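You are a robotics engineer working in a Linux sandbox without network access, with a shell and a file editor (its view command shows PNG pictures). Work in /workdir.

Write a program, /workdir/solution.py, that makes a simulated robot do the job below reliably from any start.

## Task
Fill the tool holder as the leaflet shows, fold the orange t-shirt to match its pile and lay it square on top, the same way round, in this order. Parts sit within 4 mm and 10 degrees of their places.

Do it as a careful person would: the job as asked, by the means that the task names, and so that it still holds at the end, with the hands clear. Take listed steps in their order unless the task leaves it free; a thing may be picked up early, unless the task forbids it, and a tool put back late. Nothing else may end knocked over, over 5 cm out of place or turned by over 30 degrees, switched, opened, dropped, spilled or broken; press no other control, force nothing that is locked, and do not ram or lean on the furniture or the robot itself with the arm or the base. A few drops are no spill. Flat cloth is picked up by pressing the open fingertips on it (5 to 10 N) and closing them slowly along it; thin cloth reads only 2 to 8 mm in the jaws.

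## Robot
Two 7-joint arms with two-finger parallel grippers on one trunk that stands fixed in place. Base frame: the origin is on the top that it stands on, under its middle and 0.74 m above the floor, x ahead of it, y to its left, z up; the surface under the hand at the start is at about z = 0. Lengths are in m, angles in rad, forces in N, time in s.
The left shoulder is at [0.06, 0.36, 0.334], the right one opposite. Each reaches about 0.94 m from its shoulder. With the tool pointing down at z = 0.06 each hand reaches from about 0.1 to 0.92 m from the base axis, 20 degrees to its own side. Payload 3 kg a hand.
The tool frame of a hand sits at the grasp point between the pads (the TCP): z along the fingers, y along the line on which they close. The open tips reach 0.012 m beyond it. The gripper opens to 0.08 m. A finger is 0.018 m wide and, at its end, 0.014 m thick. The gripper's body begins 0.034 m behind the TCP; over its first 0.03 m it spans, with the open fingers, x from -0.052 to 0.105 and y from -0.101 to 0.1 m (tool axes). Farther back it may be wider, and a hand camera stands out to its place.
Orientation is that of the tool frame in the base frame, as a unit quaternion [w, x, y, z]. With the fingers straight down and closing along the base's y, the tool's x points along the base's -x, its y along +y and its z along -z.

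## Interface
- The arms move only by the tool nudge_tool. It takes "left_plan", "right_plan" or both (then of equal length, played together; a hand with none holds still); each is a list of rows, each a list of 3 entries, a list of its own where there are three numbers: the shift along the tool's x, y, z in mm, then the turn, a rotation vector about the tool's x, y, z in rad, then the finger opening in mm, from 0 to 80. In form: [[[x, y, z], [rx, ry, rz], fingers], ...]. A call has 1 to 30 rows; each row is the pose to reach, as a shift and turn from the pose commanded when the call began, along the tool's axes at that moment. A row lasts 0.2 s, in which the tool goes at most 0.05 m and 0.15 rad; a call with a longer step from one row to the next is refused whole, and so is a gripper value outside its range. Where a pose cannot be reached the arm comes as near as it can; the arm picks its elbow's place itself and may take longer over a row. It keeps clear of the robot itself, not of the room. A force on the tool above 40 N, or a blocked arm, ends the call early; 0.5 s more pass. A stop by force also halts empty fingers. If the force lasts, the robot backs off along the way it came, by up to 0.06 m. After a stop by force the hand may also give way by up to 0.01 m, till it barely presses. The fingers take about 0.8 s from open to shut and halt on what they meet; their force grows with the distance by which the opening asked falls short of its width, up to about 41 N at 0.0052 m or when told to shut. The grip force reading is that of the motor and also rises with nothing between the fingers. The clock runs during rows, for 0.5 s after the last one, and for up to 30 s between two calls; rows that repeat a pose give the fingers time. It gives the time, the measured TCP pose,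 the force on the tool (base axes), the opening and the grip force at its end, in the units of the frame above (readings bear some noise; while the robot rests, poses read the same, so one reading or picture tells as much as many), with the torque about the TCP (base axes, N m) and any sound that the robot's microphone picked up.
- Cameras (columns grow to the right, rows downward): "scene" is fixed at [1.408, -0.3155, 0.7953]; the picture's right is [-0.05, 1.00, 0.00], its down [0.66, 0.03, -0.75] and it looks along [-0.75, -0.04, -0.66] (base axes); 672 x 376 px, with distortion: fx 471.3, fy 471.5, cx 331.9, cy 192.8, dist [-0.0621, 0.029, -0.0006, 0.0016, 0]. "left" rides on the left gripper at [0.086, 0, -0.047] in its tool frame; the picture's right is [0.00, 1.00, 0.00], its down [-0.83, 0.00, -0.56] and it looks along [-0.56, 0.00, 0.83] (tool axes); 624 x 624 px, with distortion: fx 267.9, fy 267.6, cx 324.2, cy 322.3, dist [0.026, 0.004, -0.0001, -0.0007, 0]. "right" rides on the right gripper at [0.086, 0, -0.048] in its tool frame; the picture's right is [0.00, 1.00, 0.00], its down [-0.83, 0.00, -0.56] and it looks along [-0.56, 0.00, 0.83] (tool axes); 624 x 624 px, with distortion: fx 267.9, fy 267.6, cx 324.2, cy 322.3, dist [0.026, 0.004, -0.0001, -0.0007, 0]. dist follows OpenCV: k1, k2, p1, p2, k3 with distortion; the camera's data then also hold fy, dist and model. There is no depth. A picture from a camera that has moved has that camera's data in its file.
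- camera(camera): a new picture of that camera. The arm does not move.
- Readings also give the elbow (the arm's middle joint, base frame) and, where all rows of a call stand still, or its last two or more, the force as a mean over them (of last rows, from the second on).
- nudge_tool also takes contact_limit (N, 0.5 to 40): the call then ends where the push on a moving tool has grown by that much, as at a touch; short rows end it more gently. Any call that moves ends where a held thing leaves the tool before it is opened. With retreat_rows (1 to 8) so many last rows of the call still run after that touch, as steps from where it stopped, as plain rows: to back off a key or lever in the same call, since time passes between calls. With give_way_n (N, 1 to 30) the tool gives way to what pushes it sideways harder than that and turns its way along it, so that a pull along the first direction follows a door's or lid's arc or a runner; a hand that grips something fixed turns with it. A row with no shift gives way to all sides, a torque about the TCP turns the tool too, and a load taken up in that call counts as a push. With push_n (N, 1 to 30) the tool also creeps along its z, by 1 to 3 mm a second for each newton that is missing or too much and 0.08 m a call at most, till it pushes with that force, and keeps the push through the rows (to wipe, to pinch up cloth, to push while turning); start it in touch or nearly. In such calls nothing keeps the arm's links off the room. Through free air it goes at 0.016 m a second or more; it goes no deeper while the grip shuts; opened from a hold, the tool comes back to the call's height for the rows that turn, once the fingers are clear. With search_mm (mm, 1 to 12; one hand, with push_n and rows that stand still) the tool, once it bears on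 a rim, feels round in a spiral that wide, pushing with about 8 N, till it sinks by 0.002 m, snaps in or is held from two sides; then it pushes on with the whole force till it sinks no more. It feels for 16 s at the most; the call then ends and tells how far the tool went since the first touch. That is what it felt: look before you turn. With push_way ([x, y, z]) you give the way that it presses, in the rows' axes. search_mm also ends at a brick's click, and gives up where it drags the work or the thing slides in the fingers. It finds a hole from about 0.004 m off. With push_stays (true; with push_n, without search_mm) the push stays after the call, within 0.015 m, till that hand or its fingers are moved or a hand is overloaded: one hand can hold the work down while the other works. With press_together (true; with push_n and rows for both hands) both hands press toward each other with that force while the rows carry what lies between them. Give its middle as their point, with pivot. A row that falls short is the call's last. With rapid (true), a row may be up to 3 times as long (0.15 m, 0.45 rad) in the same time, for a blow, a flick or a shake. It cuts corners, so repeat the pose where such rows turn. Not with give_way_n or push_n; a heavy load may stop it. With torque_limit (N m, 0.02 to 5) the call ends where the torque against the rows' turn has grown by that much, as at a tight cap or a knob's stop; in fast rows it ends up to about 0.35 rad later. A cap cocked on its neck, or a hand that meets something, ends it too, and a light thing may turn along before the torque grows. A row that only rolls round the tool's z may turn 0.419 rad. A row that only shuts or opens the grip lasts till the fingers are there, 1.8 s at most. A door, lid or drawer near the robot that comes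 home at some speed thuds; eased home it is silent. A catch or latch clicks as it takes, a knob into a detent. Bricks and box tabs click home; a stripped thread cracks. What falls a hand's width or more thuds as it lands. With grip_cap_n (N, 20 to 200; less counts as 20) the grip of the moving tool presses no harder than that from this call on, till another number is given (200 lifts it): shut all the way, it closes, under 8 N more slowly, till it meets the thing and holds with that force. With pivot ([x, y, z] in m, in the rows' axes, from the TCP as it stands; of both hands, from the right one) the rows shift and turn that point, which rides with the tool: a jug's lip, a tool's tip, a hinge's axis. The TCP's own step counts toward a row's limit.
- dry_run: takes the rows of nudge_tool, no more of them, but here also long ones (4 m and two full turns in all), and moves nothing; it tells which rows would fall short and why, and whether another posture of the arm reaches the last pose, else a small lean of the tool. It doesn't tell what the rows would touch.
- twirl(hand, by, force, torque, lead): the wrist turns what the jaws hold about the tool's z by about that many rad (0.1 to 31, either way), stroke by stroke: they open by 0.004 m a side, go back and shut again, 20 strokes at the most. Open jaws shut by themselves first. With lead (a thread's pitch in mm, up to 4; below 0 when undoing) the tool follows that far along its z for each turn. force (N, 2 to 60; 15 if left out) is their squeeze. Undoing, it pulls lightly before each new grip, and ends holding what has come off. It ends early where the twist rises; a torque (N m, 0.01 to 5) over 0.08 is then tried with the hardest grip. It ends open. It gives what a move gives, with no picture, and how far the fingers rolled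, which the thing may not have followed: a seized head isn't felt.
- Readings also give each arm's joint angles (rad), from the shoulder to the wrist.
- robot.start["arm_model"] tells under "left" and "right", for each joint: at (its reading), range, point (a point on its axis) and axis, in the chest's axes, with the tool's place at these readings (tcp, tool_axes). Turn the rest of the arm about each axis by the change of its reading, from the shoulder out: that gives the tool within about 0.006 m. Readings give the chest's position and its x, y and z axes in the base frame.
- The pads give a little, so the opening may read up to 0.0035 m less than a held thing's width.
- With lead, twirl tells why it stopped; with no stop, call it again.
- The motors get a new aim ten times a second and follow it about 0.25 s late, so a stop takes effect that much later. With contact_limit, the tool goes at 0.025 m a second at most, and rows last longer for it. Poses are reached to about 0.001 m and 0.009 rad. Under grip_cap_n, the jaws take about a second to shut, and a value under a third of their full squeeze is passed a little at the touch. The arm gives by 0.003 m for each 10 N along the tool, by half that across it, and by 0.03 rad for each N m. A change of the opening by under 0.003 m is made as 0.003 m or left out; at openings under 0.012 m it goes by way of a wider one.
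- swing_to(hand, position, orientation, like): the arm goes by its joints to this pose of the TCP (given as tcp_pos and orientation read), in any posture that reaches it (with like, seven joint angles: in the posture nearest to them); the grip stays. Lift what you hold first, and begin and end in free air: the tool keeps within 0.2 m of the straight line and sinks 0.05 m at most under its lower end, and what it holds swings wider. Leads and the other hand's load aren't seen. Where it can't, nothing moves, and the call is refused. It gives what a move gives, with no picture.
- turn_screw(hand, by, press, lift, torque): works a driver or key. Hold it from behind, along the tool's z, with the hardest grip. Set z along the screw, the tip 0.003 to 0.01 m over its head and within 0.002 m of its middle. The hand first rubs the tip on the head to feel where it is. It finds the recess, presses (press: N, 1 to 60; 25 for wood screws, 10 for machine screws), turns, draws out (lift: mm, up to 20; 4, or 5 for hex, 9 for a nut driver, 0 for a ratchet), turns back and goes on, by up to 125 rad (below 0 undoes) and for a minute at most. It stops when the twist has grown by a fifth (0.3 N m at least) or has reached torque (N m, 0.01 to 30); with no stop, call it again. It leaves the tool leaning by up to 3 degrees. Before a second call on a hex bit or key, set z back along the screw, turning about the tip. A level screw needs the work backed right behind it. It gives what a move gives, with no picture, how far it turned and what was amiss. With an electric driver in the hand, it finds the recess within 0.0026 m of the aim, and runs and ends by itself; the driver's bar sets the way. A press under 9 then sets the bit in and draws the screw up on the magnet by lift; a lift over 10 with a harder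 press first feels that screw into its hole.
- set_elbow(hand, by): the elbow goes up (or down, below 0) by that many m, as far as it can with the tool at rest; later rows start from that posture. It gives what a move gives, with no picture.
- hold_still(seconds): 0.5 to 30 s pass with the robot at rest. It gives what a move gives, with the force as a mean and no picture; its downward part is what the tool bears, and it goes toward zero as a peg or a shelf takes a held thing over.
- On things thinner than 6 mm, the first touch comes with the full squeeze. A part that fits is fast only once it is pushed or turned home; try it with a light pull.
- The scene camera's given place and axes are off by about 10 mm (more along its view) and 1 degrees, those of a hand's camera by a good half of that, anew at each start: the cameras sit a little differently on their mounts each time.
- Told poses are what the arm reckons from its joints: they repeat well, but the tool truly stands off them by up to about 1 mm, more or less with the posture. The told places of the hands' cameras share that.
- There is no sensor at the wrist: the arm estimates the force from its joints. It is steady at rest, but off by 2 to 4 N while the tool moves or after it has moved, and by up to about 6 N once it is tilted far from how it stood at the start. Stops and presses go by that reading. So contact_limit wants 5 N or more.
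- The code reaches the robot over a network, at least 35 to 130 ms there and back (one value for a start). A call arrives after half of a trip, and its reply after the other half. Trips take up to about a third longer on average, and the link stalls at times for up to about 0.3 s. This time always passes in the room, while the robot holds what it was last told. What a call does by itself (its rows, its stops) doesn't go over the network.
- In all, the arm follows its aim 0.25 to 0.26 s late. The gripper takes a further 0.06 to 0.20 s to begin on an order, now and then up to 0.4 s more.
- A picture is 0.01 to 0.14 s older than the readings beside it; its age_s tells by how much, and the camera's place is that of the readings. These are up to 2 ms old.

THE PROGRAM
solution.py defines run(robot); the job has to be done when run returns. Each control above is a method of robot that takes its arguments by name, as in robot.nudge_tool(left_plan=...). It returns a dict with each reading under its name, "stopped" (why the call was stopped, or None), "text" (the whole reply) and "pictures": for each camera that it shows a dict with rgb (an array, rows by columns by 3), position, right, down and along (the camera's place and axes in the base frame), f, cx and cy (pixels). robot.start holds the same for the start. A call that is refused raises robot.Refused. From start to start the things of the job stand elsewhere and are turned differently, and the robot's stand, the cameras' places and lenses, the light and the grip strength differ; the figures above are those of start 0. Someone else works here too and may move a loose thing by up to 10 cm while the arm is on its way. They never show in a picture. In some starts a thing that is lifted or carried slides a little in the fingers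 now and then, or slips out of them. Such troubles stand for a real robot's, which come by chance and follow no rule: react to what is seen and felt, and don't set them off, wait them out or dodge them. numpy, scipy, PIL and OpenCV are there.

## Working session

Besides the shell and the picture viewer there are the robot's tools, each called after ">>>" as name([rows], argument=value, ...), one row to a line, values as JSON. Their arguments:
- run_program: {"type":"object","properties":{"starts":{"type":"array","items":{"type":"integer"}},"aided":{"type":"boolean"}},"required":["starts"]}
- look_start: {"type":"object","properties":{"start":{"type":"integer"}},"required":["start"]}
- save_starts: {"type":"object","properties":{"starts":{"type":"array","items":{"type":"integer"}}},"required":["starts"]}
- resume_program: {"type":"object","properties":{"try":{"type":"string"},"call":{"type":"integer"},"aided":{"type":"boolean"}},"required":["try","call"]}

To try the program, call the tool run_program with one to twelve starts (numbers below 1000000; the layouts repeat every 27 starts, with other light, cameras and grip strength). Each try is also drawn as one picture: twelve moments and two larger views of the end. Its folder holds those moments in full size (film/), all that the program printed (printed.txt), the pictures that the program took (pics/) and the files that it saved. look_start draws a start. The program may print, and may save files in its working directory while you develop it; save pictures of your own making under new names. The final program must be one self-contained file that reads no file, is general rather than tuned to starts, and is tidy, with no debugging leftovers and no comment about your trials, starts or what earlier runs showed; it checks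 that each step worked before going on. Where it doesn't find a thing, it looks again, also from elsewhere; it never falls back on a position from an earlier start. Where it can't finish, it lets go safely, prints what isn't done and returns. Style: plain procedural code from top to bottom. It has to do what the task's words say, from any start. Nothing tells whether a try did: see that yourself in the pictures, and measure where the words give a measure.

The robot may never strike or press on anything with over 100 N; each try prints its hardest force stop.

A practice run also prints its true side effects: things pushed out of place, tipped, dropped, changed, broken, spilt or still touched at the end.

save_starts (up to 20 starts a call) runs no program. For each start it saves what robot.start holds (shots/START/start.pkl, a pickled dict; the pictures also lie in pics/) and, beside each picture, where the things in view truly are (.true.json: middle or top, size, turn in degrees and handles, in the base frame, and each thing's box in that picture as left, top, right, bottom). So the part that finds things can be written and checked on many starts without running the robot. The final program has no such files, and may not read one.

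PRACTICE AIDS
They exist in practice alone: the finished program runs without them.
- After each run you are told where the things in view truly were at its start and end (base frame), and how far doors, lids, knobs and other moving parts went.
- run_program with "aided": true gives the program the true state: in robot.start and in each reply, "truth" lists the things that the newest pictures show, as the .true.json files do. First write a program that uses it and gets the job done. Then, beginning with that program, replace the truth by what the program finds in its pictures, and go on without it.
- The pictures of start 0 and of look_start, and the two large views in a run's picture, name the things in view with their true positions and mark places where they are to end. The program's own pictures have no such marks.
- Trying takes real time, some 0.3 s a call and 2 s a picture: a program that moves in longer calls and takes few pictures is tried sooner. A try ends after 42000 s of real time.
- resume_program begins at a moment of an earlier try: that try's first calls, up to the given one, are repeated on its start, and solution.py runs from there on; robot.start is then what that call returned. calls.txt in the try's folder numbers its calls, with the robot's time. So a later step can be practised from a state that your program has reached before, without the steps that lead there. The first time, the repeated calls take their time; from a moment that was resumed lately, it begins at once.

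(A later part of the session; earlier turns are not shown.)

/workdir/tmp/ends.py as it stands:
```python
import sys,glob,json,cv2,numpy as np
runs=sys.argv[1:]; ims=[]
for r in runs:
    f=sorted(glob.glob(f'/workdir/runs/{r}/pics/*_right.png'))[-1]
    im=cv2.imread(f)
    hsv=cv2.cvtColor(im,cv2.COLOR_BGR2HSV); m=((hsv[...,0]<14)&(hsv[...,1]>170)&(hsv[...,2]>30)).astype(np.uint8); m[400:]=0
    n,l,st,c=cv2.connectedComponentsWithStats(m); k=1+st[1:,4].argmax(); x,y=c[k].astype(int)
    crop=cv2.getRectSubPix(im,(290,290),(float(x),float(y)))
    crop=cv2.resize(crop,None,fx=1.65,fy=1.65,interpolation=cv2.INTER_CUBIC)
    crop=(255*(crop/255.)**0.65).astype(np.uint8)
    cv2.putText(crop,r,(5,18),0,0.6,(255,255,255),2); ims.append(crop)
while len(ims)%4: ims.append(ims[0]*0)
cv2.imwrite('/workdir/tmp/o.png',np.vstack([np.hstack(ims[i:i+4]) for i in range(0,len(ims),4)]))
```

>>> run_program(starts=[76,77,78,79,80,81,84,86,88,91,94,101])

```text
start 76: the program ran to its end; ended at 647 s after 412 calls; force stops 0; side effects: none; picture: runs/067_start76/film.png
truly, at the start (base frame, m): chalk reel middle [0.919, -0.308, 0.016], turned 129.0 degrees; pocket tape middle [0.848, -0.377, 0.015], turned 134.0 degrees; plumb bob middle [0.801, -0.303, 0.013], turned 134.0 degrees; white crayon middle [0.754, -0.245, 0.009], turned 127.0 degrees; black crayon middle [0.744, -0.176, 0.009], turned 147.0 degrees; chalk flask middle [0.923, -0.422, 0.051], turned 128.0 degrees; orange t-shirt middle [0.453, -0.155, 0.002], its own corners (two of the hem, then the upper outer ends) [[0.508, 0.158, 0.002], [0.766, -0.1, 0.003], [0.558, -0.439, 0.003], [0.169, -0.051, 0.003]], the middle of its top edge [0.295, -0.313, 0.002], 100% lying open; tool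 holder leaflet middle [0.559, -0.674, 0.133], turned 139.0 degrees
truly, at the end (base frame, m): chalk reel middle [0.801, -0.461, 0.053], turned 136.0 degrees; pocket tape middle [0.721, -0.382, 0.052], turned -87.0 degrees; plumb bob middle [0.704, -0.478, 0.049], turned -120.0 degrees; white crayon middle [0.775, -0.548, 0.064], turned -3.0 degrees; black crayon middle [0.742, -0.516, 0.064], turned -11.0 degrees; chalk flask middle [0.662, -0.435, 0.059], turned 73.0 degrees; orange t-shirt middle [0.175, 0.151, 0.053], its own corners (two of the hem, then the upper outer ends) [[0.135, 0.041, 0.049], [0.09, 0.081, 0.056], [0.12, 0.184, 0.05], [0.119, 0.153, 0.062]], the middle of its top edge [0.098, 0.062, 0.05], 27% lying open; folded orange t-shirt middle [0.162, 0.156, 0.031], turned 144.0 degrees; folded orange t-shirt middle [0.169, 0.149, 0.01], turned 142.0 degrees
The holder is filled and the shirt lies folded on its pile.

start 77: the program ran to its end; ended at 539 s after 339 calls; force stops 1, the hardest at 48 N; side effects: none; picture: runs/067_start77/film.png
truly, at the start (base frame, m): chalk reel middle [0.914, -0.352, 0.016], turned 143.0 degrees; pocket tape middle [0.794, -0.385, 0.015], turned 137.0 degrees; plumb bob middle [0.749, -0.32, 0.013], turned 134.0 degrees; white crayon middle [0.696, -0.306, 0.009], turned 139.0 degrees; black crayon middle [0.703, -0.211, 0.009], turned 132.0 degrees; chalk flask middle [0.85, -0.455, 0.051], turned 147.0 degrees; orange t-shirt middle [0.418, -0.19, 0.002], its own corners (two of the hem, then the upper outer ends) [[0.473, 0.122, 0.002], [0.73, -0.136, 0.003], [0.522, -0.474, 0.003], [0.134, -0.086, 0.003]], the middle of its top edge [0.259, -0.349, 0.002], 100%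 lying open; tool holder leaflet middle [0.563, -0.742, 0.133], turned 136.0 degrees
truly, at the end (base frame, m): chalk reel middle [0.766, -0.498, 0.053], turned 135.0 degrees; pocket tape middle [0.686, -0.418, 0.052], turned 31.0 degrees; plumb bob middle [0.669, -0.513, 0.049], turned 0.0 degrees; white crayon middle [0.738, -0.583, 0.064], turned -14.0 degrees; black crayon middle [0.706, -0.551, 0.064], turned -8.0 degrees; chalk flask middle [0.625, -0.47, 0.059], turned 134.0 degrees; orange t-shirt middle [0.219, 0.179, 0.053], its own corners (two of the hem, then the upper outer ends) [[0.141, 0.096, 0.051], [0.117, 0.145, 0.052], [0.225, 0.14, 0.047], [0.163, 0.194, 0.056]], the middle of its top edge [0.122, 0.12, 0.049], 27% lying open; folded orange t-shirt middle [0.217, 0.175, 0.031], turned 125.0 degrees; folded orange t-shirt middle [0.216, 0.178, 0.01], turned 122.0 degrees
The holder is filled and the shirt lies folded on its pile.

start 78: the program ran to its end; ended at 544 s after 333 calls; force stops 0; side effects: none; picture: runs/067_start78/film.png
truly, at the start (base frame, m): chalk reel middle [0.913, -0.364, 0.016], turned 113.0 degrees; pocket tape middle [0.796, -0.387, 0.015], turned 158.0 degrees; plumb bob middle [0.754, -0.317, 0.013], turned 138.0 degrees; white crayon middle [0.721, -0.282, 0.009], turned 139.0 degrees; black crayon middle [0.672, -0.238, 0.009], turned 152.0 degrees; chalk flask middle [0.863, -0.449, 0.051], turned 139.0 degrees; orange t-shirt middle [0.418, -0.19, 0.002], its own corners (two of the hem, then the upper outer ends) [[0.473, 0.122, 0.002], [0.73, -0.136, 0.003], [0.522, -0.474, 0.003], [0.134, -0.086, 0.003]], the middle of its top edge [0.259, -0.349, 0.002], 100% lying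 open; tool holder leaflet middle [0.625, -0.748, 0.133], turned 134.0 degrees
truly, at the end (base frame, m): chalk reel middle [0.765, -0.497, 0.053], turned 136.0 degrees; pocket tape middle [0.687, -0.417, 0.052], turned 52.0 degrees; plumb bob middle [0.669, -0.513, 0.049], turned -43.0 degrees; white crayon middle [0.739, -0.584, 0.064], turned -3.0 degrees; black crayon middle [0.706, -0.55, 0.064], turned -3.0 degrees; chalk flask middle [0.626, -0.47, 0.059], turned 123.0 degrees; orange t-shirt middle [0.19, 0.162, 0.054], its own corners (two of the hem, then the upper outer ends) [[0.138, 0.064, 0.051], [0.099, 0.102, 0.057], [0.15, 0.182, 0.05], [0.135, 0.166, 0.061]], the middle of its top edge [0.106, 0.085, 0.05], 26% lying open; folded orange t-shirt middle [0.186, 0.161, 0.031], turned 137.0 degrees; folded orange t-shirt middle [0.191, 0.161, 0.01], turned 134.0 degrees
The holder is filled and the shirt lies folded on its pile.

start 79: the program ran to its end; ended at 505 s after 319 calls; force stops 0; side effects: none; picture: runs/067_start79/film.png
truly, at the start (base frame, m): chalk reel middle [0.89, -0.322, 0.016], turned 139.0 degrees; pocket tape middle [0.845, -0.394, 0.015], turned 141.0 degrees; plumb bob middle [0.76, -0.322, 0.013], turned 130.0 degrees; white crayon middle [0.699, -0.308, 0.009], turned 131.0 degrees; black crayon middle [0.683, -0.24, 0.009], turned 119.0 degrees; chalk flask middle [0.887, -0.47, 0.051], turned 158.0 degrees; orange t-shirt middle [0.418, -0.19, 0.002], its own corners (two of the hem, then the upper outer ends) [[0.473, 0.122, 0.002], [0.73, -0.136, 0.003], [0.522, -0.474, 0.003], [0.134, -0.086, 0.003]], the middle of its top edge [0.259, -0.349, 0.002], 100% lying open; folded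 orange t-shirt middle [0.267, 0.147, 0.031], turned 137.0 degrees; folded orange t-shirt middle [0.272, 0.145, 0.01], turned 135.0 degrees
truly, at the end (base frame, m): chalk reel middle [0.766, -0.497, 0.053], turned 136.0 degrees; pocket tape middle [0.687, -0.418, 0.052], turned 15.0 degrees; plumb bob middle [0.667, -0.514, 0.049], turned -44.0 degrees; white crayon middle [0.738, -0.584, 0.064], turned -4.0 degrees; black crayon middle [0.706, -0.551, 0.064], turned -11.0 degrees; chalk flask middle [0.627, -0.47, 0.059], turned 132.0 degrees; orange t-shirt middle [0.27, 0.152, 0.054], its own corners (two of the hem, then the upper outer ends) [[0.225, 0.045, 0.055], [0.169, 0.095, 0.057], [0.274, 0.116, 0.049], [0.224, 0.152, 0.061]], the middle of its top edge [0.182, 0.074, 0.051], 28% lying open; folded orange t-shirt middle [0.265, 0.148, 0.031], turned 137.0 degrees; folded orange t-shirt middle [0.272, 0.145, 0.01], turned 135.0 degrees
The holder is filled and the shirt lies folded on its pile.

start 80: the program ran to its end; ended at 537 s after 332 calls; force stops 0; side effects: none; picture: runs/067_start80/film.png
truly, at the start (base frame, m): chalk reel middle [0.9, -0.321, 0.016], turned 135.0 degrees; pocket tape middle [0.841, -0.413, 0.015], turned 124.0 degrees; plumb bob middle [0.755, -0.328, 0.013], turned 142.0 degrees; white crayon middle [0.726, -0.279, 0.009], turned 142.0 degrees; black crayon middle [0.653, -0.243, 0.009], turned 140.0 degrees; chalk flask middle [0.899, -0.452, 0.051], turned 115.0 degrees; orange t-shirt middle [0.418, -0.19, 0.002], its own corners (two of the hem, then the upper outer ends) [[0.473, 0.122, 0.002], [0.73, -0.136, 0.003], [0.522, -0.474, 0.003], [0.134, -0.086, 0.003]], the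 middle of its top edge [0.259, -0.349, 0.002], 100% lying open; tool holder leaflet middle [0.595, -0.751, 0.133], turned 115.0 degrees
truly, at the end (base frame, m): chalk reel middle [0.765, -0.497, 0.053], turned 135.0 degrees; pocket tape middle [0.685, -0.417, 0.052], turned 5.0 degrees; plumb bob middle [0.669, -0.513, 0.049], turned 0.0 degrees; white crayon middle [0.739, -0.583, 0.064], turned -3.0 degrees; black crayon middle [0.705, -0.55, 0.064], turned -3.0 degrees; chalk flask middle [0.626, -0.471, 0.059], turned 63.0 degrees; orange t-shirt middle [0.159, 0.169, 0.054], its own corners (two of the hem, then the upper outer ends) [[0.078, 0.085, 0.049], [0.038, 0.165, 0.047], [0.141, 0.245, 0.055], [0.187, 0.083, 0.051]], the middle of its top edge [0.038, 0.153, 0.048], 29% lying open; folded orange t-shirt middle [0.157, 0.17, 0.031], turned 116.0 degrees; folded orange t-shirt middle [0.161, 0.167, 0.01], turned 113.0 degrees
The holder is filled and the shirt lies folded on its pile.

start 81: the program ran to its end; ended at 518 s after 316 calls; force stops 0; side effects: none; picture: runs/067_start81/film.png
truly, at the start (base frame, m): chalk reel middle [0.889, -0.318, 0.016], turned 146.0 degrees; pocket tape middle [0.819, -0.397, 0.015], turned 154.0 degrees; plumb bob middle [0.751, -0.326, 0.013], turned 144.0 degrees; white crayon middle [0.712, -0.28, 0.009], turned 130.0 degrees; black crayon middle [0.705, -0.201, 0.009], turned 123.0 degrees; chalk flask middle [0.895, -0.466, 0.051], turned 118.0 degrees; orange t-shirt middle [0.418, -0.19, 0.002], its own corners (two of the hem, then the upper outer ends) [[0.473, 0.122, 0.002], [0.73, -0.136, 0.003], [0.522, -0.474, 0.003], [0.134, -0.086, 0.003]], the middle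 of its top edge [0.26, -0.349, 0.002], 100% lying open; tool holder leaflet middle [0.633, -0.743, 0.133], turned 149.0 degrees
truly, at the end (base frame, m): chalk reel middle [0.766, -0.496, 0.053], turned 135.0 degrees; pocket tape middle [0.685, -0.417, 0.052], turned 50.0 degrees; plumb bob middle [0.667, -0.513, 0.049], turned 1.0 degrees; white crayon middle [0.739, -0.583, 0.064], turned -3.0 degrees; black crayon middle [0.706, -0.549, 0.064], turned -3.0 degrees; chalk flask middle [0.626, -0.471, 0.059], turned 71.0 degrees; orange t-shirt middle [0.216, 0.208, 0.053], its own corners (two of the hem, then the upper outer ends) [[0.16, 0.103, 0.056], [0.118, 0.15, 0.056], [0.214, 0.157, 0.047], [0.162, 0.213, 0.058]], the middle of its top edge [0.133, 0.134, 0.049], 26% lying open; folded orange t-shirt middle [0.205, 0.213, 0.031], turned 136.0 degrees; folded orange t-shirt middle [0.209, 0.213, 0.01], turned 133.0 degrees
The holder is filled and the shirt lies folded on its pile.

start 84: the program ran to its end; ended at 610 s after 375 calls; force stops 0; side effects: none; picture: runs/067_start84/film.png
truly, at the start (base frame, m): chalk reel middle [0.875, -0.331, 0.016], turned 138.0 degrees; pocket tape middle [0.825, -0.422, 0.015], turned 147.0 degrees; plumb bob middle [0.768, -0.311, 0.013], turned 125.0 degrees; white crayon middle [0.749, -0.253, 0.009], turned 130.0 degrees; black crayon middle [0.645, -0.344, 0.009], turned 133.0 degrees; chalk flask middle [0.867, -0.498, 0.051], turned 106.0 degrees; orange t-shirt middle [0.418, -0.19, 0.002], its own corners (two of the hem, then the upper outer ends) [[0.473, 0.122, 0.002], [0.73, -0.136, 0.003], [0.522, -0.474, 0.003], [0.134, -0.086, 0.003]], the middle of its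 top edge [0.259, -0.349, 0.002], 100% lying open; tool holder leaflet middle [0.578, -0.757, 0.133], turned 131.0 degrees
truly, at the end (base frame, m): chalk reel middle [0.765, -0.497, 0.053], turned 135.0 degrees; pocket tape middle [0.686, -0.418, 0.052], turned 47.0 degrees; plumb bob middle [0.666, -0.514, 0.049], turned 79.0 degrees; white crayon middle [0.738, -0.583, 0.064], turned 5.0 degrees; black crayon middle [0.705, -0.55, 0.064], turned -17.0 degrees; chalk flask middle [0.625, -0.471, 0.059], turned 36.0 degrees; orange t-shirt middle [0.178, 0.142, 0.053], its own corners (two of the hem, then the upper outer ends) [[0.102, 0.04, 0.048], [0.053, 0.108, 0.053], [0.142, 0.207, 0.051], [0.128, 0.159, 0.064]], the middle of its top edge [0.078, 0.086, 0.048], 28% lying open; folded orange t-shirt middle [0.178, 0.14, 0.031], turned 127.0 degrees; folded orange t-shirt middle [0.177, 0.144, 0.01], turned 124.0 degrees
The holder is filled and the shirt lies folded on its pile.

start 86: the program ran to its end; ended at 546 s after 336 calls; force stops 0; side effects: none; picture: runs/067_start86/film.png
truly, at the start (base frame, m): chalk reel middle [0.891, -0.337, 0.016], turned 147.0 degrees; pocket tape middle [0.812, -0.389, 0.015], turned 144.0 degrees; plumb bob middle [0.76, -0.316, 0.013], turned 138.0 degrees; white crayon middle [0.713, -0.276, 0.009], turned 137.0 degrees; black crayon middle [0.635, -0.296, 0.009], turned 135.0 degrees; chalk flask middle [0.874, -0.427, 0.051], turned 129.0 degrees; orange t-shirt middle [0.418, -0.19, 0.002], its own corners (two of the hem, then the upper outer ends) [[0.473, 0.122, 0.002], [0.73, -0.136, 0.003], [0.522, -0.474, 0.003], [0.134, -0.086, 0.003]], the middle of its top edge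 [0.26, -0.349, 0.002], 100% lying open
truly, at the end (base frame, m): chalk reel middle [0.766, -0.497, 0.053], turned 135.0 degrees; pocket tape middle [0.686, -0.418, 0.052], turned -6.0 degrees; plumb bob middle [0.669, -0.511, 0.048], turned -43.0 degrees; white crayon middle [0.74, -0.584, 0.064], turned -3.0 degrees; black crayon middle [0.707, -0.551, 0.064], turned -11.0 degrees; chalk flask middle [0.626, -0.471, 0.059], turned 103.0 degrees; orange t-shirt middle [0.171, 0.16, 0.053], its own corners (two of the hem, then the upper outer ends) [[0.088, 0.071, 0.052], [0.068, 0.133, 0.051], [0.139, 0.216, 0.051], [0.126, 0.181, 0.061]], the middle of its top edge [0.068, 0.109, 0.049], 27% lying open; folded orange t-shirt middle [0.169, 0.156, 0.031], turned 120.0 degrees; folded orange t-shirt middle [0.171, 0.157, 0.01], turned 118.0 degrees
The holder is filled and the shirt lies folded on its pile.

start 88: the program ran to its end; ended at 500 s after 302 calls; force stops 0; side effects: none; picture: runs/067_start88/film.png
truly, at the start (base frame, m): chalk reel middle [0.879, -0.31, 0.016], turned 119.0 degrees; pocket tape middle [0.826, -0.38, 0.015], turned 128.0 degrees; plumb bob middle [0.764, -0.343, 0.013], turned 133.0 degrees; white crayon middle [0.68, -0.335, 0.009], turned 123.0 degrees; black crayon middle [0.61, -0.294, 0.009], turned 129.0 degrees; chalk flask middle [0.902, -0.42, 0.051], turned 171.0 degrees; orange t-shirt middle [0.418, -0.19, 0.002], its own corners (two of the hem, then the upper outer ends) [[0.473, 0.122, 0.002], [0.73, -0.136, 0.003], [0.522, -0.474, 0.003], [0.134, -0.086, 0.003]], the middle of its top edge [0.259, -0.349, 0.002], 100% lying open; tool holder leaflet middle [0.473, -0.727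, 0.133], turned 125.0 degrees
truly, at the end (base frame, m): chalk reel middle [0.765, -0.497, 0.053], turned 134.0 degrees; pocket tape middle [0.687, -0.418, 0.052], turned -75.0 degrees; plumb bob middle [0.668, -0.512, 0.049], turned -30.0 degrees; white crayon middle [0.74, -0.584, 0.064], turned -19.0 degrees; black crayon middle [0.706, -0.55, 0.064], turned -3.0 degrees; chalk flask middle [0.626, -0.471, 0.059], turned 43.0 degrees; orange t-shirt middle [0.17, 0.165, 0.054], its own corners (two of the hem, then the upper outer ends) [[0.093, 0.076, 0.049], [0.063, 0.127, 0.059], [0.15, 0.21, 0.05], [0.199, 0.114, 0.05]], the middle of its top edge [0.069, 0.113, 0.05], 27% lying open; folded orange t-shirt middle [0.166, 0.161, 0.031], turned 124.0 degrees; folded orange t-shirt middle [0.166, 0.164, 0.01], turned 122.0 degrees
The holder is filled and the shirt lies folded on its pile.

start 91: the program ran to its end; ended at 500 s after 312 calls; force stops 0; side effects: none; picture: runs/067_start91/film.png
truly, at the start (base frame, m): chalk reel middle [0.861, -0.289, 0.016], turned 144.0 degrees; pocket tape middle [0.837, -0.404, 0.015], turned 118.0 degrees; plumb bob middle [0.75, -0.335, 0.013], turned 138.0 degrees; white crayon middle [0.744, -0.264, 0.009], turned 130.0 degrees; black crayon middle [0.652, -0.271, 0.009], turned 155.0 degrees; chalk flask middle [0.866, -0.541, 0.051], turned 138.0 degrees; orange t-shirt middle [0.418, -0.19, 0.002], its own corners (two of the hem, then the upper outer ends) [[0.473, 0.122, 0.002], [0.73, -0.136, 0.003], [0.522, -0.474, 0.003], [0.134, -0.086, 0.003]], the middle of its top edge [0.259, -0.349, 0.002], 100% lying open; tool holder leaflet middle [0.452, -0.741, 0.133],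 turned 141.0 degrees
truly, at the end (base frame, m): chalk reel middle [0.766, -0.497, 0.053], turned 135.0 degrees; pocket tape middle [0.686, -0.418, 0.052], turned -154.0 degrees; plumb bob middle [0.669, -0.513, 0.049], turned -18.0 degrees; white crayon middle [0.738, -0.584, 0.064], turned -3.0 degrees; black crayon middle [0.706, -0.55, 0.064], turned -4.0 degrees; chalk flask middle [0.626, -0.47, 0.059], turned 163.0 degrees; orange t-shirt middle [0.174, 0.15, 0.052], its own corners (two of the hem, then the upper outer ends) [[0.125, 0.031, 0.052], [0.093, 0.068, 0.051], [0.201, 0.105, 0.051], [0.121, 0.165, 0.055]], the middle of its top edge [0.105, 0.064, 0.05], 27% lying open; folded orange t-shirt middle [0.17, 0.148, 0.031], turned 144.0 degrees; folded orange t-shirt middle [0.177, 0.141, 0.01], turned 141.0 degrees
The holder is filled and the shirt lies folded on its pile.

start 94: the program ran to its end; ended at 542 s after 328 calls; force stops 0; side effects: none; picture: runs/067_start94/film.png
truly, at the start (base frame, m): chalk reel middle [0.888, -0.34, 0.016], turned 153.0 degrees; pocket tape middle [0.791, -0.383, 0.015], turned 123.0 degrees; plumb bob middle [0.745, -0.33, 0.013], turned 127.0 degrees; white crayon middle [0.724, -0.278, 0.009], turned 128.0 degrees; black crayon middle [0.603, -0.312, 0.009], turned 123.0 degrees; chalk flask middle [0.841, -0.451, 0.051], turned 129.0 degrees; orange t-shirt middle [0.418, -0.19, 0.002], its own corners (two of the hem, then the upper outer ends) [[0.473, 0.122, 0.002], [0.73, -0.136, 0.003], [0.522, -0.474, 0.003], [0.134, -0.086, 0.003]], the middle of its top edge [0.26, -0.349, 0.002], 100% lying open; tool holder leaflet middle [0.59, -0.749, 0.133], turned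 143.0 degrees
truly, at the end (base frame, m): chalk reel middle [0.766, -0.496, 0.053], turned 136.0 degrees; pocket tape middle [0.687, -0.417, 0.052], turned -112.0 degrees; plumb bob middle [0.669, -0.513, 0.049], turned 0.0 degrees; white crayon middle [0.739, -0.583, 0.064], turned -3.0 degrees; black crayon middle [0.706, -0.551, 0.064], turned -6.0 degrees; chalk flask middle [0.626, -0.471, 0.059], turned 120.0 degrees; orange t-shirt middle [0.228, 0.156, 0.053], its own corners (two of the hem, then the upper outer ends) [[0.17, 0.047, 0.052], [0.141, 0.101, 0.053], [0.175, 0.206, 0.055], [0.178, 0.167, 0.062]], the middle of its top edge [0.145, 0.078, 0.05], 26% lying open; folded orange t-shirt middle [0.226, 0.151, 0.031], turned 134.0 degrees; folded orange t-shirt middle [0.23, 0.152, 0.01], turned 132.0 degrees
The holder is filled and the shirt lies folded on its pile.

start 101: the program ran to its end; ended at 524 s after 317 calls; force stops 0; side effects: none; picture: runs/067_start101/film.png
truly, at the start (base frame, m): chalk reel middle [0.899, -0.338, 0.016], turned 124.0 degrees; pocket tape middle [0.83, -0.418, 0.015], turned 136.0 degrees; plumb bob middle [0.756, -0.33, 0.013], turned 136.0 degrees; white crayon middle [0.718, -0.298, 0.009], turned 142.0 degrees; black crayon middle [0.655, -0.277, 0.009], turned 142.0 degrees; chalk flask middle [0.872, -0.481, 0.051], turned 133.0 degrees; orange t-shirt middle [0.418, -0.19, 0.002], its own corners (two of the hem, then the upper outer ends) [[0.473, 0.122, 0.002], [0.73, -0.136, 0.003], [0.522, -0.474, 0.003], [0.134, -0.086, 0.003]], the middle of its top edge [0.259, -0.349, 0.002], 100% lying open; tool holder leaflet middle [0.537, -0.767, 0.133], turned 140.0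 degrees
truly, at the end (base frame, m): chalk reel middle [0.765, -0.497, 0.053], turned 135.0 degrees; pocket tape middle [0.685, -0.418, 0.052], turned 17.0 degrees; plumb bob middle [0.667, -0.515, 0.049], turned -42.0 degrees; white crayon middle [0.74, -0.584, 0.064], turned -3.0 degrees; black crayon middle [0.706, -0.551, 0.064], turned -11.0 degrees; chalk flask middle [0.626, -0.47, 0.059], turned 113.0 degrees; orange t-shirt middle [0.206, 0.139, 0.053], its own corners (two of the hem, then the upper outer ends) [[0.139, 0.042, 0.05], [0.107, 0.096, 0.053], [0.157, 0.185, 0.051], [0.153, 0.157, 0.06]], the middle of its top edge [0.109, 0.075, 0.049], 27% lying open; folded orange t-shirt middle [0.202, 0.133, 0.031], turned 127.0 degrees; folded orange t-shirt middle [0.202, 0.137, 0.01], turned 125.0 degrees
The holder is filled and the shirt lies folded on its pile.
```

```bash
cd /workdir; python3 tmp/ends.py $(ls runs | grep ^067_); for f in runs/067*/log.txt; do grep -B1 "      STOP" $f | grep -v "^--" | cut -c1-230 | sed "s|^|$(basename $(dirname $f)) |"; done; echo; for f in runs/067*/log.txt; do echo $f; grep -E "pinch_edges:[0-9]+ \|" $f | sed -E 's/^([0-9]+) [0-9.]+ //; s/\[[-0-9., ]+\] F/F/g' | cut -c1-200; done; grep -h "text" runs/067*/log.txt | sort | uniq -c | sort -rn | cut -c1-200 | head
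```

```text
067_start76 82 137.3 seat_tool:934>try_seating:919>set_aside:836>carry:795>travel:259>rise:220>move:211 | r [0.8147, -0.2897, 0.0903] F[2.0, 1.8, 0.2] w0.0
067_start76       STOP stopped in row 1 (right hand): the held thing left the tool; the commanded pose is now the measured one
067_start76 238 368.2 seat_tool:934>try_seating:917>insert:828>lower_reel:811>lower_into_hole:804 | r [0.7846, -0.4449, 0.069] F[0.4, 1.1, 0.5] w0.051
067_start76       STOP stopped in row 3 (right hand): it sank and bears again, or is held from two sides; the commanded pose is now the measured one
067_start76 262 405.2 seat_tool:934>try_seating:917>insert:825>carry:795>travel:259>rise:220>move:211 | r [0.8479, -0.377, 0.0619] F[0.1, 0.4, -1.5] w0.0
067_start76       STOP stopped in row 1 (right hand): the held thing left the tool; the commanded pose is now the measured one
067_start77 40 77.2 seat_tool:934>try_seating:917>insert:829>lower_into_hole:804 | r [0.7407, -0.5737, 0.0929] F[-2.4, -1.3, -1.4] w0.0182
067_start77       STOP stopped in row 3 (right hand): it sank and bears again, or is held from two sides; the commanded pose is now the measured one
067_start77 68 125.1 seat_tool:934>try_seating:917>insert:829>lower_into_hole:804 | r [0.7076, -0.5435, 0.0964] F[-3.0, -2.9, -1.3] w0.0182
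067_start77       STOP stopped in row 3 (right hand): it sank and bears again, or is held from two sides; the commanded pose is now the measured one
067_start77 146 238.7 seat_tool:934>try_seating:914>pick_up:785>move:211 | r [0.8951, -0.3377, 0.0589] F[-1.0, -0.3, 0.3] w0.007
067_start77       STOP stopped in row 3 (right hand): the held thing left the tool; the commanded pose is now the measured one
067_start77 284 448.0 fold_collar:1221>pinch_edges:1109 | l [0.2078, -0.1618, 0.017] F[-1.3, 1.4, 2.7] w0.0193 | r [0.3241, -0.2779, 0.0167] F[1.8, 2.2, 3.9] w0.019
067_start77       STOP stopped in row 13 (right hand): the force on the tool passed its limit at 48 N (the readings are from after the stop); the commanded pose is now the measured one
067_start84 83 141.7 seat_tool:934>try_seating:917>insert:825>carry:795>travel:259>rise:220>move:211 | r [0.7834, -0.3005, 0.1803] F[-1.0, -1.2, -0.5] w0.0
067_start84       STOP stopped in row 5 (right hand): the held thing left the tool; the commanded pose is now the measured one
067_start84 176 293.4 seat_tool:934>try_seating:914>pick_up:785>move:211 | r [0.9039, -0.3084, 0.0587] F[2.7, -0.7, 0.2] w0.02
067_start84       STOP stopped in row 2 (right hand): the held thing left the tool; the commanded pose is now the measured one
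067_start86 40 71.9 seat_tool:934>try_seating:917>insert:829>lower_into_hole:804 | r [0.7408, -0.577, 0.0949] F[-0.9, -0.1, 2.7] w0.0182
067_start86       STOP stopped in row 3 (right hand): it sank and bears again, or is held from two sides; the commanded pose is now the measured one

runs/067_start101/log.txt
fold_side:1194>turn_in_flap:1164>pinch_edges:1109 | l F[-0.1, 0.6, 7.4] w0.0046 | r F[-0.9, 1.6, -3.0] w0.0029
fold_side:1194>turn_in_flap:1164>pinch_edges:1109 | l F[1.4, -0.8, 3.6] w0.0042 | r F[0.9, 0.0, -0.4] w0.0029
fold_collar:1221>pinch_edges:1109 | l F[1.7, -2.9, 9.0] w0.0046 | r F[-3.2, 0.4, 4.7] w0.0068
draw_onto_pile:1316>pinch_edges:1109 | l F[4.0, 0.5, 2.6] w0.0086 | r F[-1.6, 1.0, 1.6] w0.0081
runs/067_start76/log.txt
fold_side:1194>turn_in_flap:1164>pinch_edges:1109 | l F[-2.6, 4.2, 5.2] w0.005 | r F[0.6, -0.8, 4.0] w0.0028
fold_side:1194>turn_in_flap:1164>pinch_edges:1109 | l F[-1.8, 0.6, 5.0] w0.0034 | r F[1.7, -1.0, 1.3] w0.002
fold_collar:1221>pinch_edges:1109 | l F[-1.4, -0.5, 5.5] w0.0025 | r F[-1.1, 0.0, 8.6] w0.0062
draw_onto_pile:1316>pinch_edges:1109 | l F[0.6, 2.9, 6.2] w0.0084 | r F[-0.7, 2.6, 3.1] w0.0087
runs/067_start77/log.txt
fold_side:1194>turn_in_flap:1164>pinch_edges:1109 | l F[-2.4, 3.1, 3.4] w0.0053 | r F[-1.2, 0.9, 4.2] w0.002
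fold_side:1194>turn_in_flap:1164>pinch_edges:1109 | l F[1.0, -0.4, 3.8] w0.0039 | r F[1.2, -0.4, 3.5] w0.0031
fold_collar:1221>pinch_edges:1109 | l F[-1.3, 1.4, 2.7] w0.0193 | r F[1.8, 2.2, 3.9] w0.019
fold_collar:1221>pinch_edges:1109 | l F[-0.9, -0.3, 7.8] w0.0025 | r F[-1.2, -2.0, 18.1] w0.0042
draw_onto_pile:1316>pinch_edges:1109 | l F[0.0, 4.8, 4.1] w0.0081 | r F[-2.1, 0.4, 3.0] w0.0084
runs/067_start78/log.txt
fold_side:1194>turn_in_flap:1164>pinch_edges:1109 | l F[-2.2, 3.8, 1.2] w0.0041 | r F[-0.2, 1.3, 3.6] w0.0026
fold_side:1194>turn_in_flap:1164>pinch_edges:1109 | l F[0.5, -0.6, 0.9] w0.0055 | r F[1.6, 0.0, 2.8] w0.0022
fold_collar:1221>pinch_edges:1109 | l F[-2.3, 0.5, 2.2] w0.0062 | r F[-1.7, -1.8, 9.7] w0.0072
draw_onto_pile:1316>pinch_edges:1109 | l F[0.4, 3.1, 3.3] w0.0086 | r F[-2.2, 0.3, 4.0] w0.0091
runs/067_start79/log.txt
fold_side:1194>turn_in_flap:1164>pinch_edges:1109 | l F[-0.9, 1.5, 5.4] w0.0035 | r F[0.2, 0.9, 0.4] w0.0024
fold_side:1194>turn_in_flap:1164>pinch_edges:1109 | l F[0.1, -0.6, 5.3] w0.0035 | r F[-0.1, -2.6, -1.2] w0.0028
fold_collar:1221>pinch_edges:1109 | l F[-3.3, -1.8, 4.9] w0.0038 | r F[-3.2, -1.7, 4.7] w0.0042
draw_onto_pile:1316>pinch_edges:1109 | l F[2.7, 2.4, 3.9] w0.0077 | r F[-2.3, 1.1, 0.1] w0.008
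runs/067_start80/log.txt
fold_side:1194>turn_in_flap:1164>pinch_edges:1109 | l F[-0.8, 0.2, 3.2] w0.0041 | r F[0.3, -0.4, 1.6] w0.0029
fold_side:1194>turn_in_flap:1164>pinch_edges:1109 | l F[0.3, -0.9, 1.1] w0.0043 | r F[1.0, -1.8, 5.7] w0.002
fold_collar:1221>pinch_edges:1109 | l F[0.7, -2.9, 6.7] w0.0043 | r F[-1.0, -1.2, 8.3] w0.0046
draw_onto_pile:1316>pinch_edges:1109 | l F[2.0, 1.4, 2.5] w0.0072 | r F[-1.2, 1.2, 7.4] w0.0061
draw_onto_pile:1316>pinch_edges:1109 | l F[0.4, -1.0, 1.3] w0.0078 | r F[-0.8, -1.4, 5.0] w0.0067
runs/067_start81/log.txt
fold_side:1194>turn_in_flap:1164>pinch_edges:1109 | l F[-3.8, 0.8, 6.2] w0.0027 | r F[-1.7, 2.8, 6.7] w0.002
fold_side:1194>turn_in_flap:1164>pinch_edges:1109 | l F[1.7, -1.3, 2.9] w0.0048 | r F[-1.1, 2.0, 2.1] w0.0031
fold_collar:1221>pinch_edges:1109 | l F[-2.7, -2.7, 8.1] w0.0044 | r F[-2.7, -1.2, 8.1] w0.0041
draw_onto_pile:1316>pinch_edges:1109 | l F[0.8, 1.8, 0.0] w0.0078 | r F[-2.6, 0.8, 4.2] w0.0082
runs/067_start84/log.txt
fold_side:1194>turn_in_flap:1164>pinch_edges:1109 | l F[-2.0, 2.1, 7.2] w0.0042 | r F[-0.6, 1.3, 5.6] w0.0021
fold_side:1194>turn_in_flap:1164>pinch_edges:1109 | l F[-0.9, -0.7, 3.5] w0.0049 | r F[1.7, -0.9, 4.3] w0.0026
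fold_collar:1221>pinch_edges:1109 | l F[-2.1, -1.7, 8.7] w0.007 | r F[-3.6, -1.9, 10.5] w0.0021
draw_onto_pile:1316>pinch_edges:1109 | l F[0.6, 0.4, 3.4] w0.0078 | r F[-2.4, 0.8, 5.3] w0.0083
runs/067_start86/log.txt
fold_side:1194>turn_in_flap:1164>pinch_edges:1109 | l F[-0.9, 1.3, 4.4] w0.0031 | r F[-1.7, 2.7, 4.2] w0.0031
fold_side:1194>turn_in_flap:1164>pinch_edges:1109 | l F[-1.3, -1.8, 3.5] w0.0036 | r F[2.2, 0.0, 3.3] w0.0018
fold_collar:1221>pinch_edges:1109 | l F[-2.0, -2.4, 7.7] w0.0018 | r F[-0.9, -1.6, 8.4] w0.0062
draw_onto_pile:1316>pinch_edges:1109 | l F[-2.1, -0.7, 5.0] w0.0078 | r F[-1.1, 2.0, 2.9] w0.0086
runs/067_start88/log.txt
fold_side:1194>turn_in_flap:1164>pinch_edges:1109 | l F[1.2, -0.6, 3.0] w0.0044 | r F[-2.6, 0.6, 2.9] w0.002
fold_side:1194>turn_in_flap:1164>pinch_edges:1109 | l F[-0.2, 0.5, 2.6] w0.0041 | r F[-1.2, -0.2, 3.0] w0.0034
fold_collar:1221>pinch_edges:1109 | l F[-2.1, -1.1, 4.8] w0.0065 | r F[-1.7, -1.6, 9.3] w0.0065
draw_onto_pile:1316>pinch_edges:1109 | l F[2.8, 3.1, 0.0] w0.0071 | r F[-2.6, 1.0, 3.1] w0.0088
runs/067_start91/log.txt
fold_side:1194>turn_in_flap:1164>pinch_edges:1109 | l F[-1.3, 0.8, 4.1] w0.0038 | r F[-0.2, -0.8, 1.4] w0.002
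fold_side:1194>turn_in_flap:1164>pinch_edges:1109 | l F[2.0, -1.8, 3.2] w0.0031 | r F[0.6, -1.9, 0.7] w0.0024
fold_collar:1221>pinch_edges:1109 | l F[-1.8, -2.0, 4.1] w0.0041 | r F[-2.1, -3.5, 6.1] w0.0061
draw_onto_pile:1316>pinch_edges:1109 | l F[1.9, -0.7, 2.3] w0.007 | r F[-1.0, 0.5, 2.5] w0.0086
runs/067_start94/log.txt
fold_side:1194>turn_in_flap:1164>pinch_edges:1109 | l F[-2.1, 0.1, 5.1] w0.0038 | r F[-1.9, 0.1, -0.5] w0.0027
fold_side:1194>turn_in_flap:1164>pinch_edges:1109 | l F[0.9, -1.7, 3.2] w0.0032 | r F[1.1, -0.5, -0.2] w0.0029
fold_collar:1221>pinch_edges:1109 | l F[-0.4, -0.8, 2.9] w0.0036 | r F[-2.1, -1.6, 6.2] w0.0064
draw_onto_pile:1316>pinch_edges:1109 | l F[4.2, 1.2, 1.6] w0.0085 | r F[-2.6, 1.8, 6.7] w0.0085
      1       text ['the right tool went since the first touch: [0.0015, -0.0001, -0.0416]']
      1       text ['the right tool went since the first touch: [0.0003, 0.0026, -0.0415]']
      1       text ['the right tool went since the first touch: [0.0003, 0.0, -0.0407]']
      1       text ['the right tool went since the first touch: [-0.0016, -0.0001, -0.0083]']
      1       text ['heard: thud']
```

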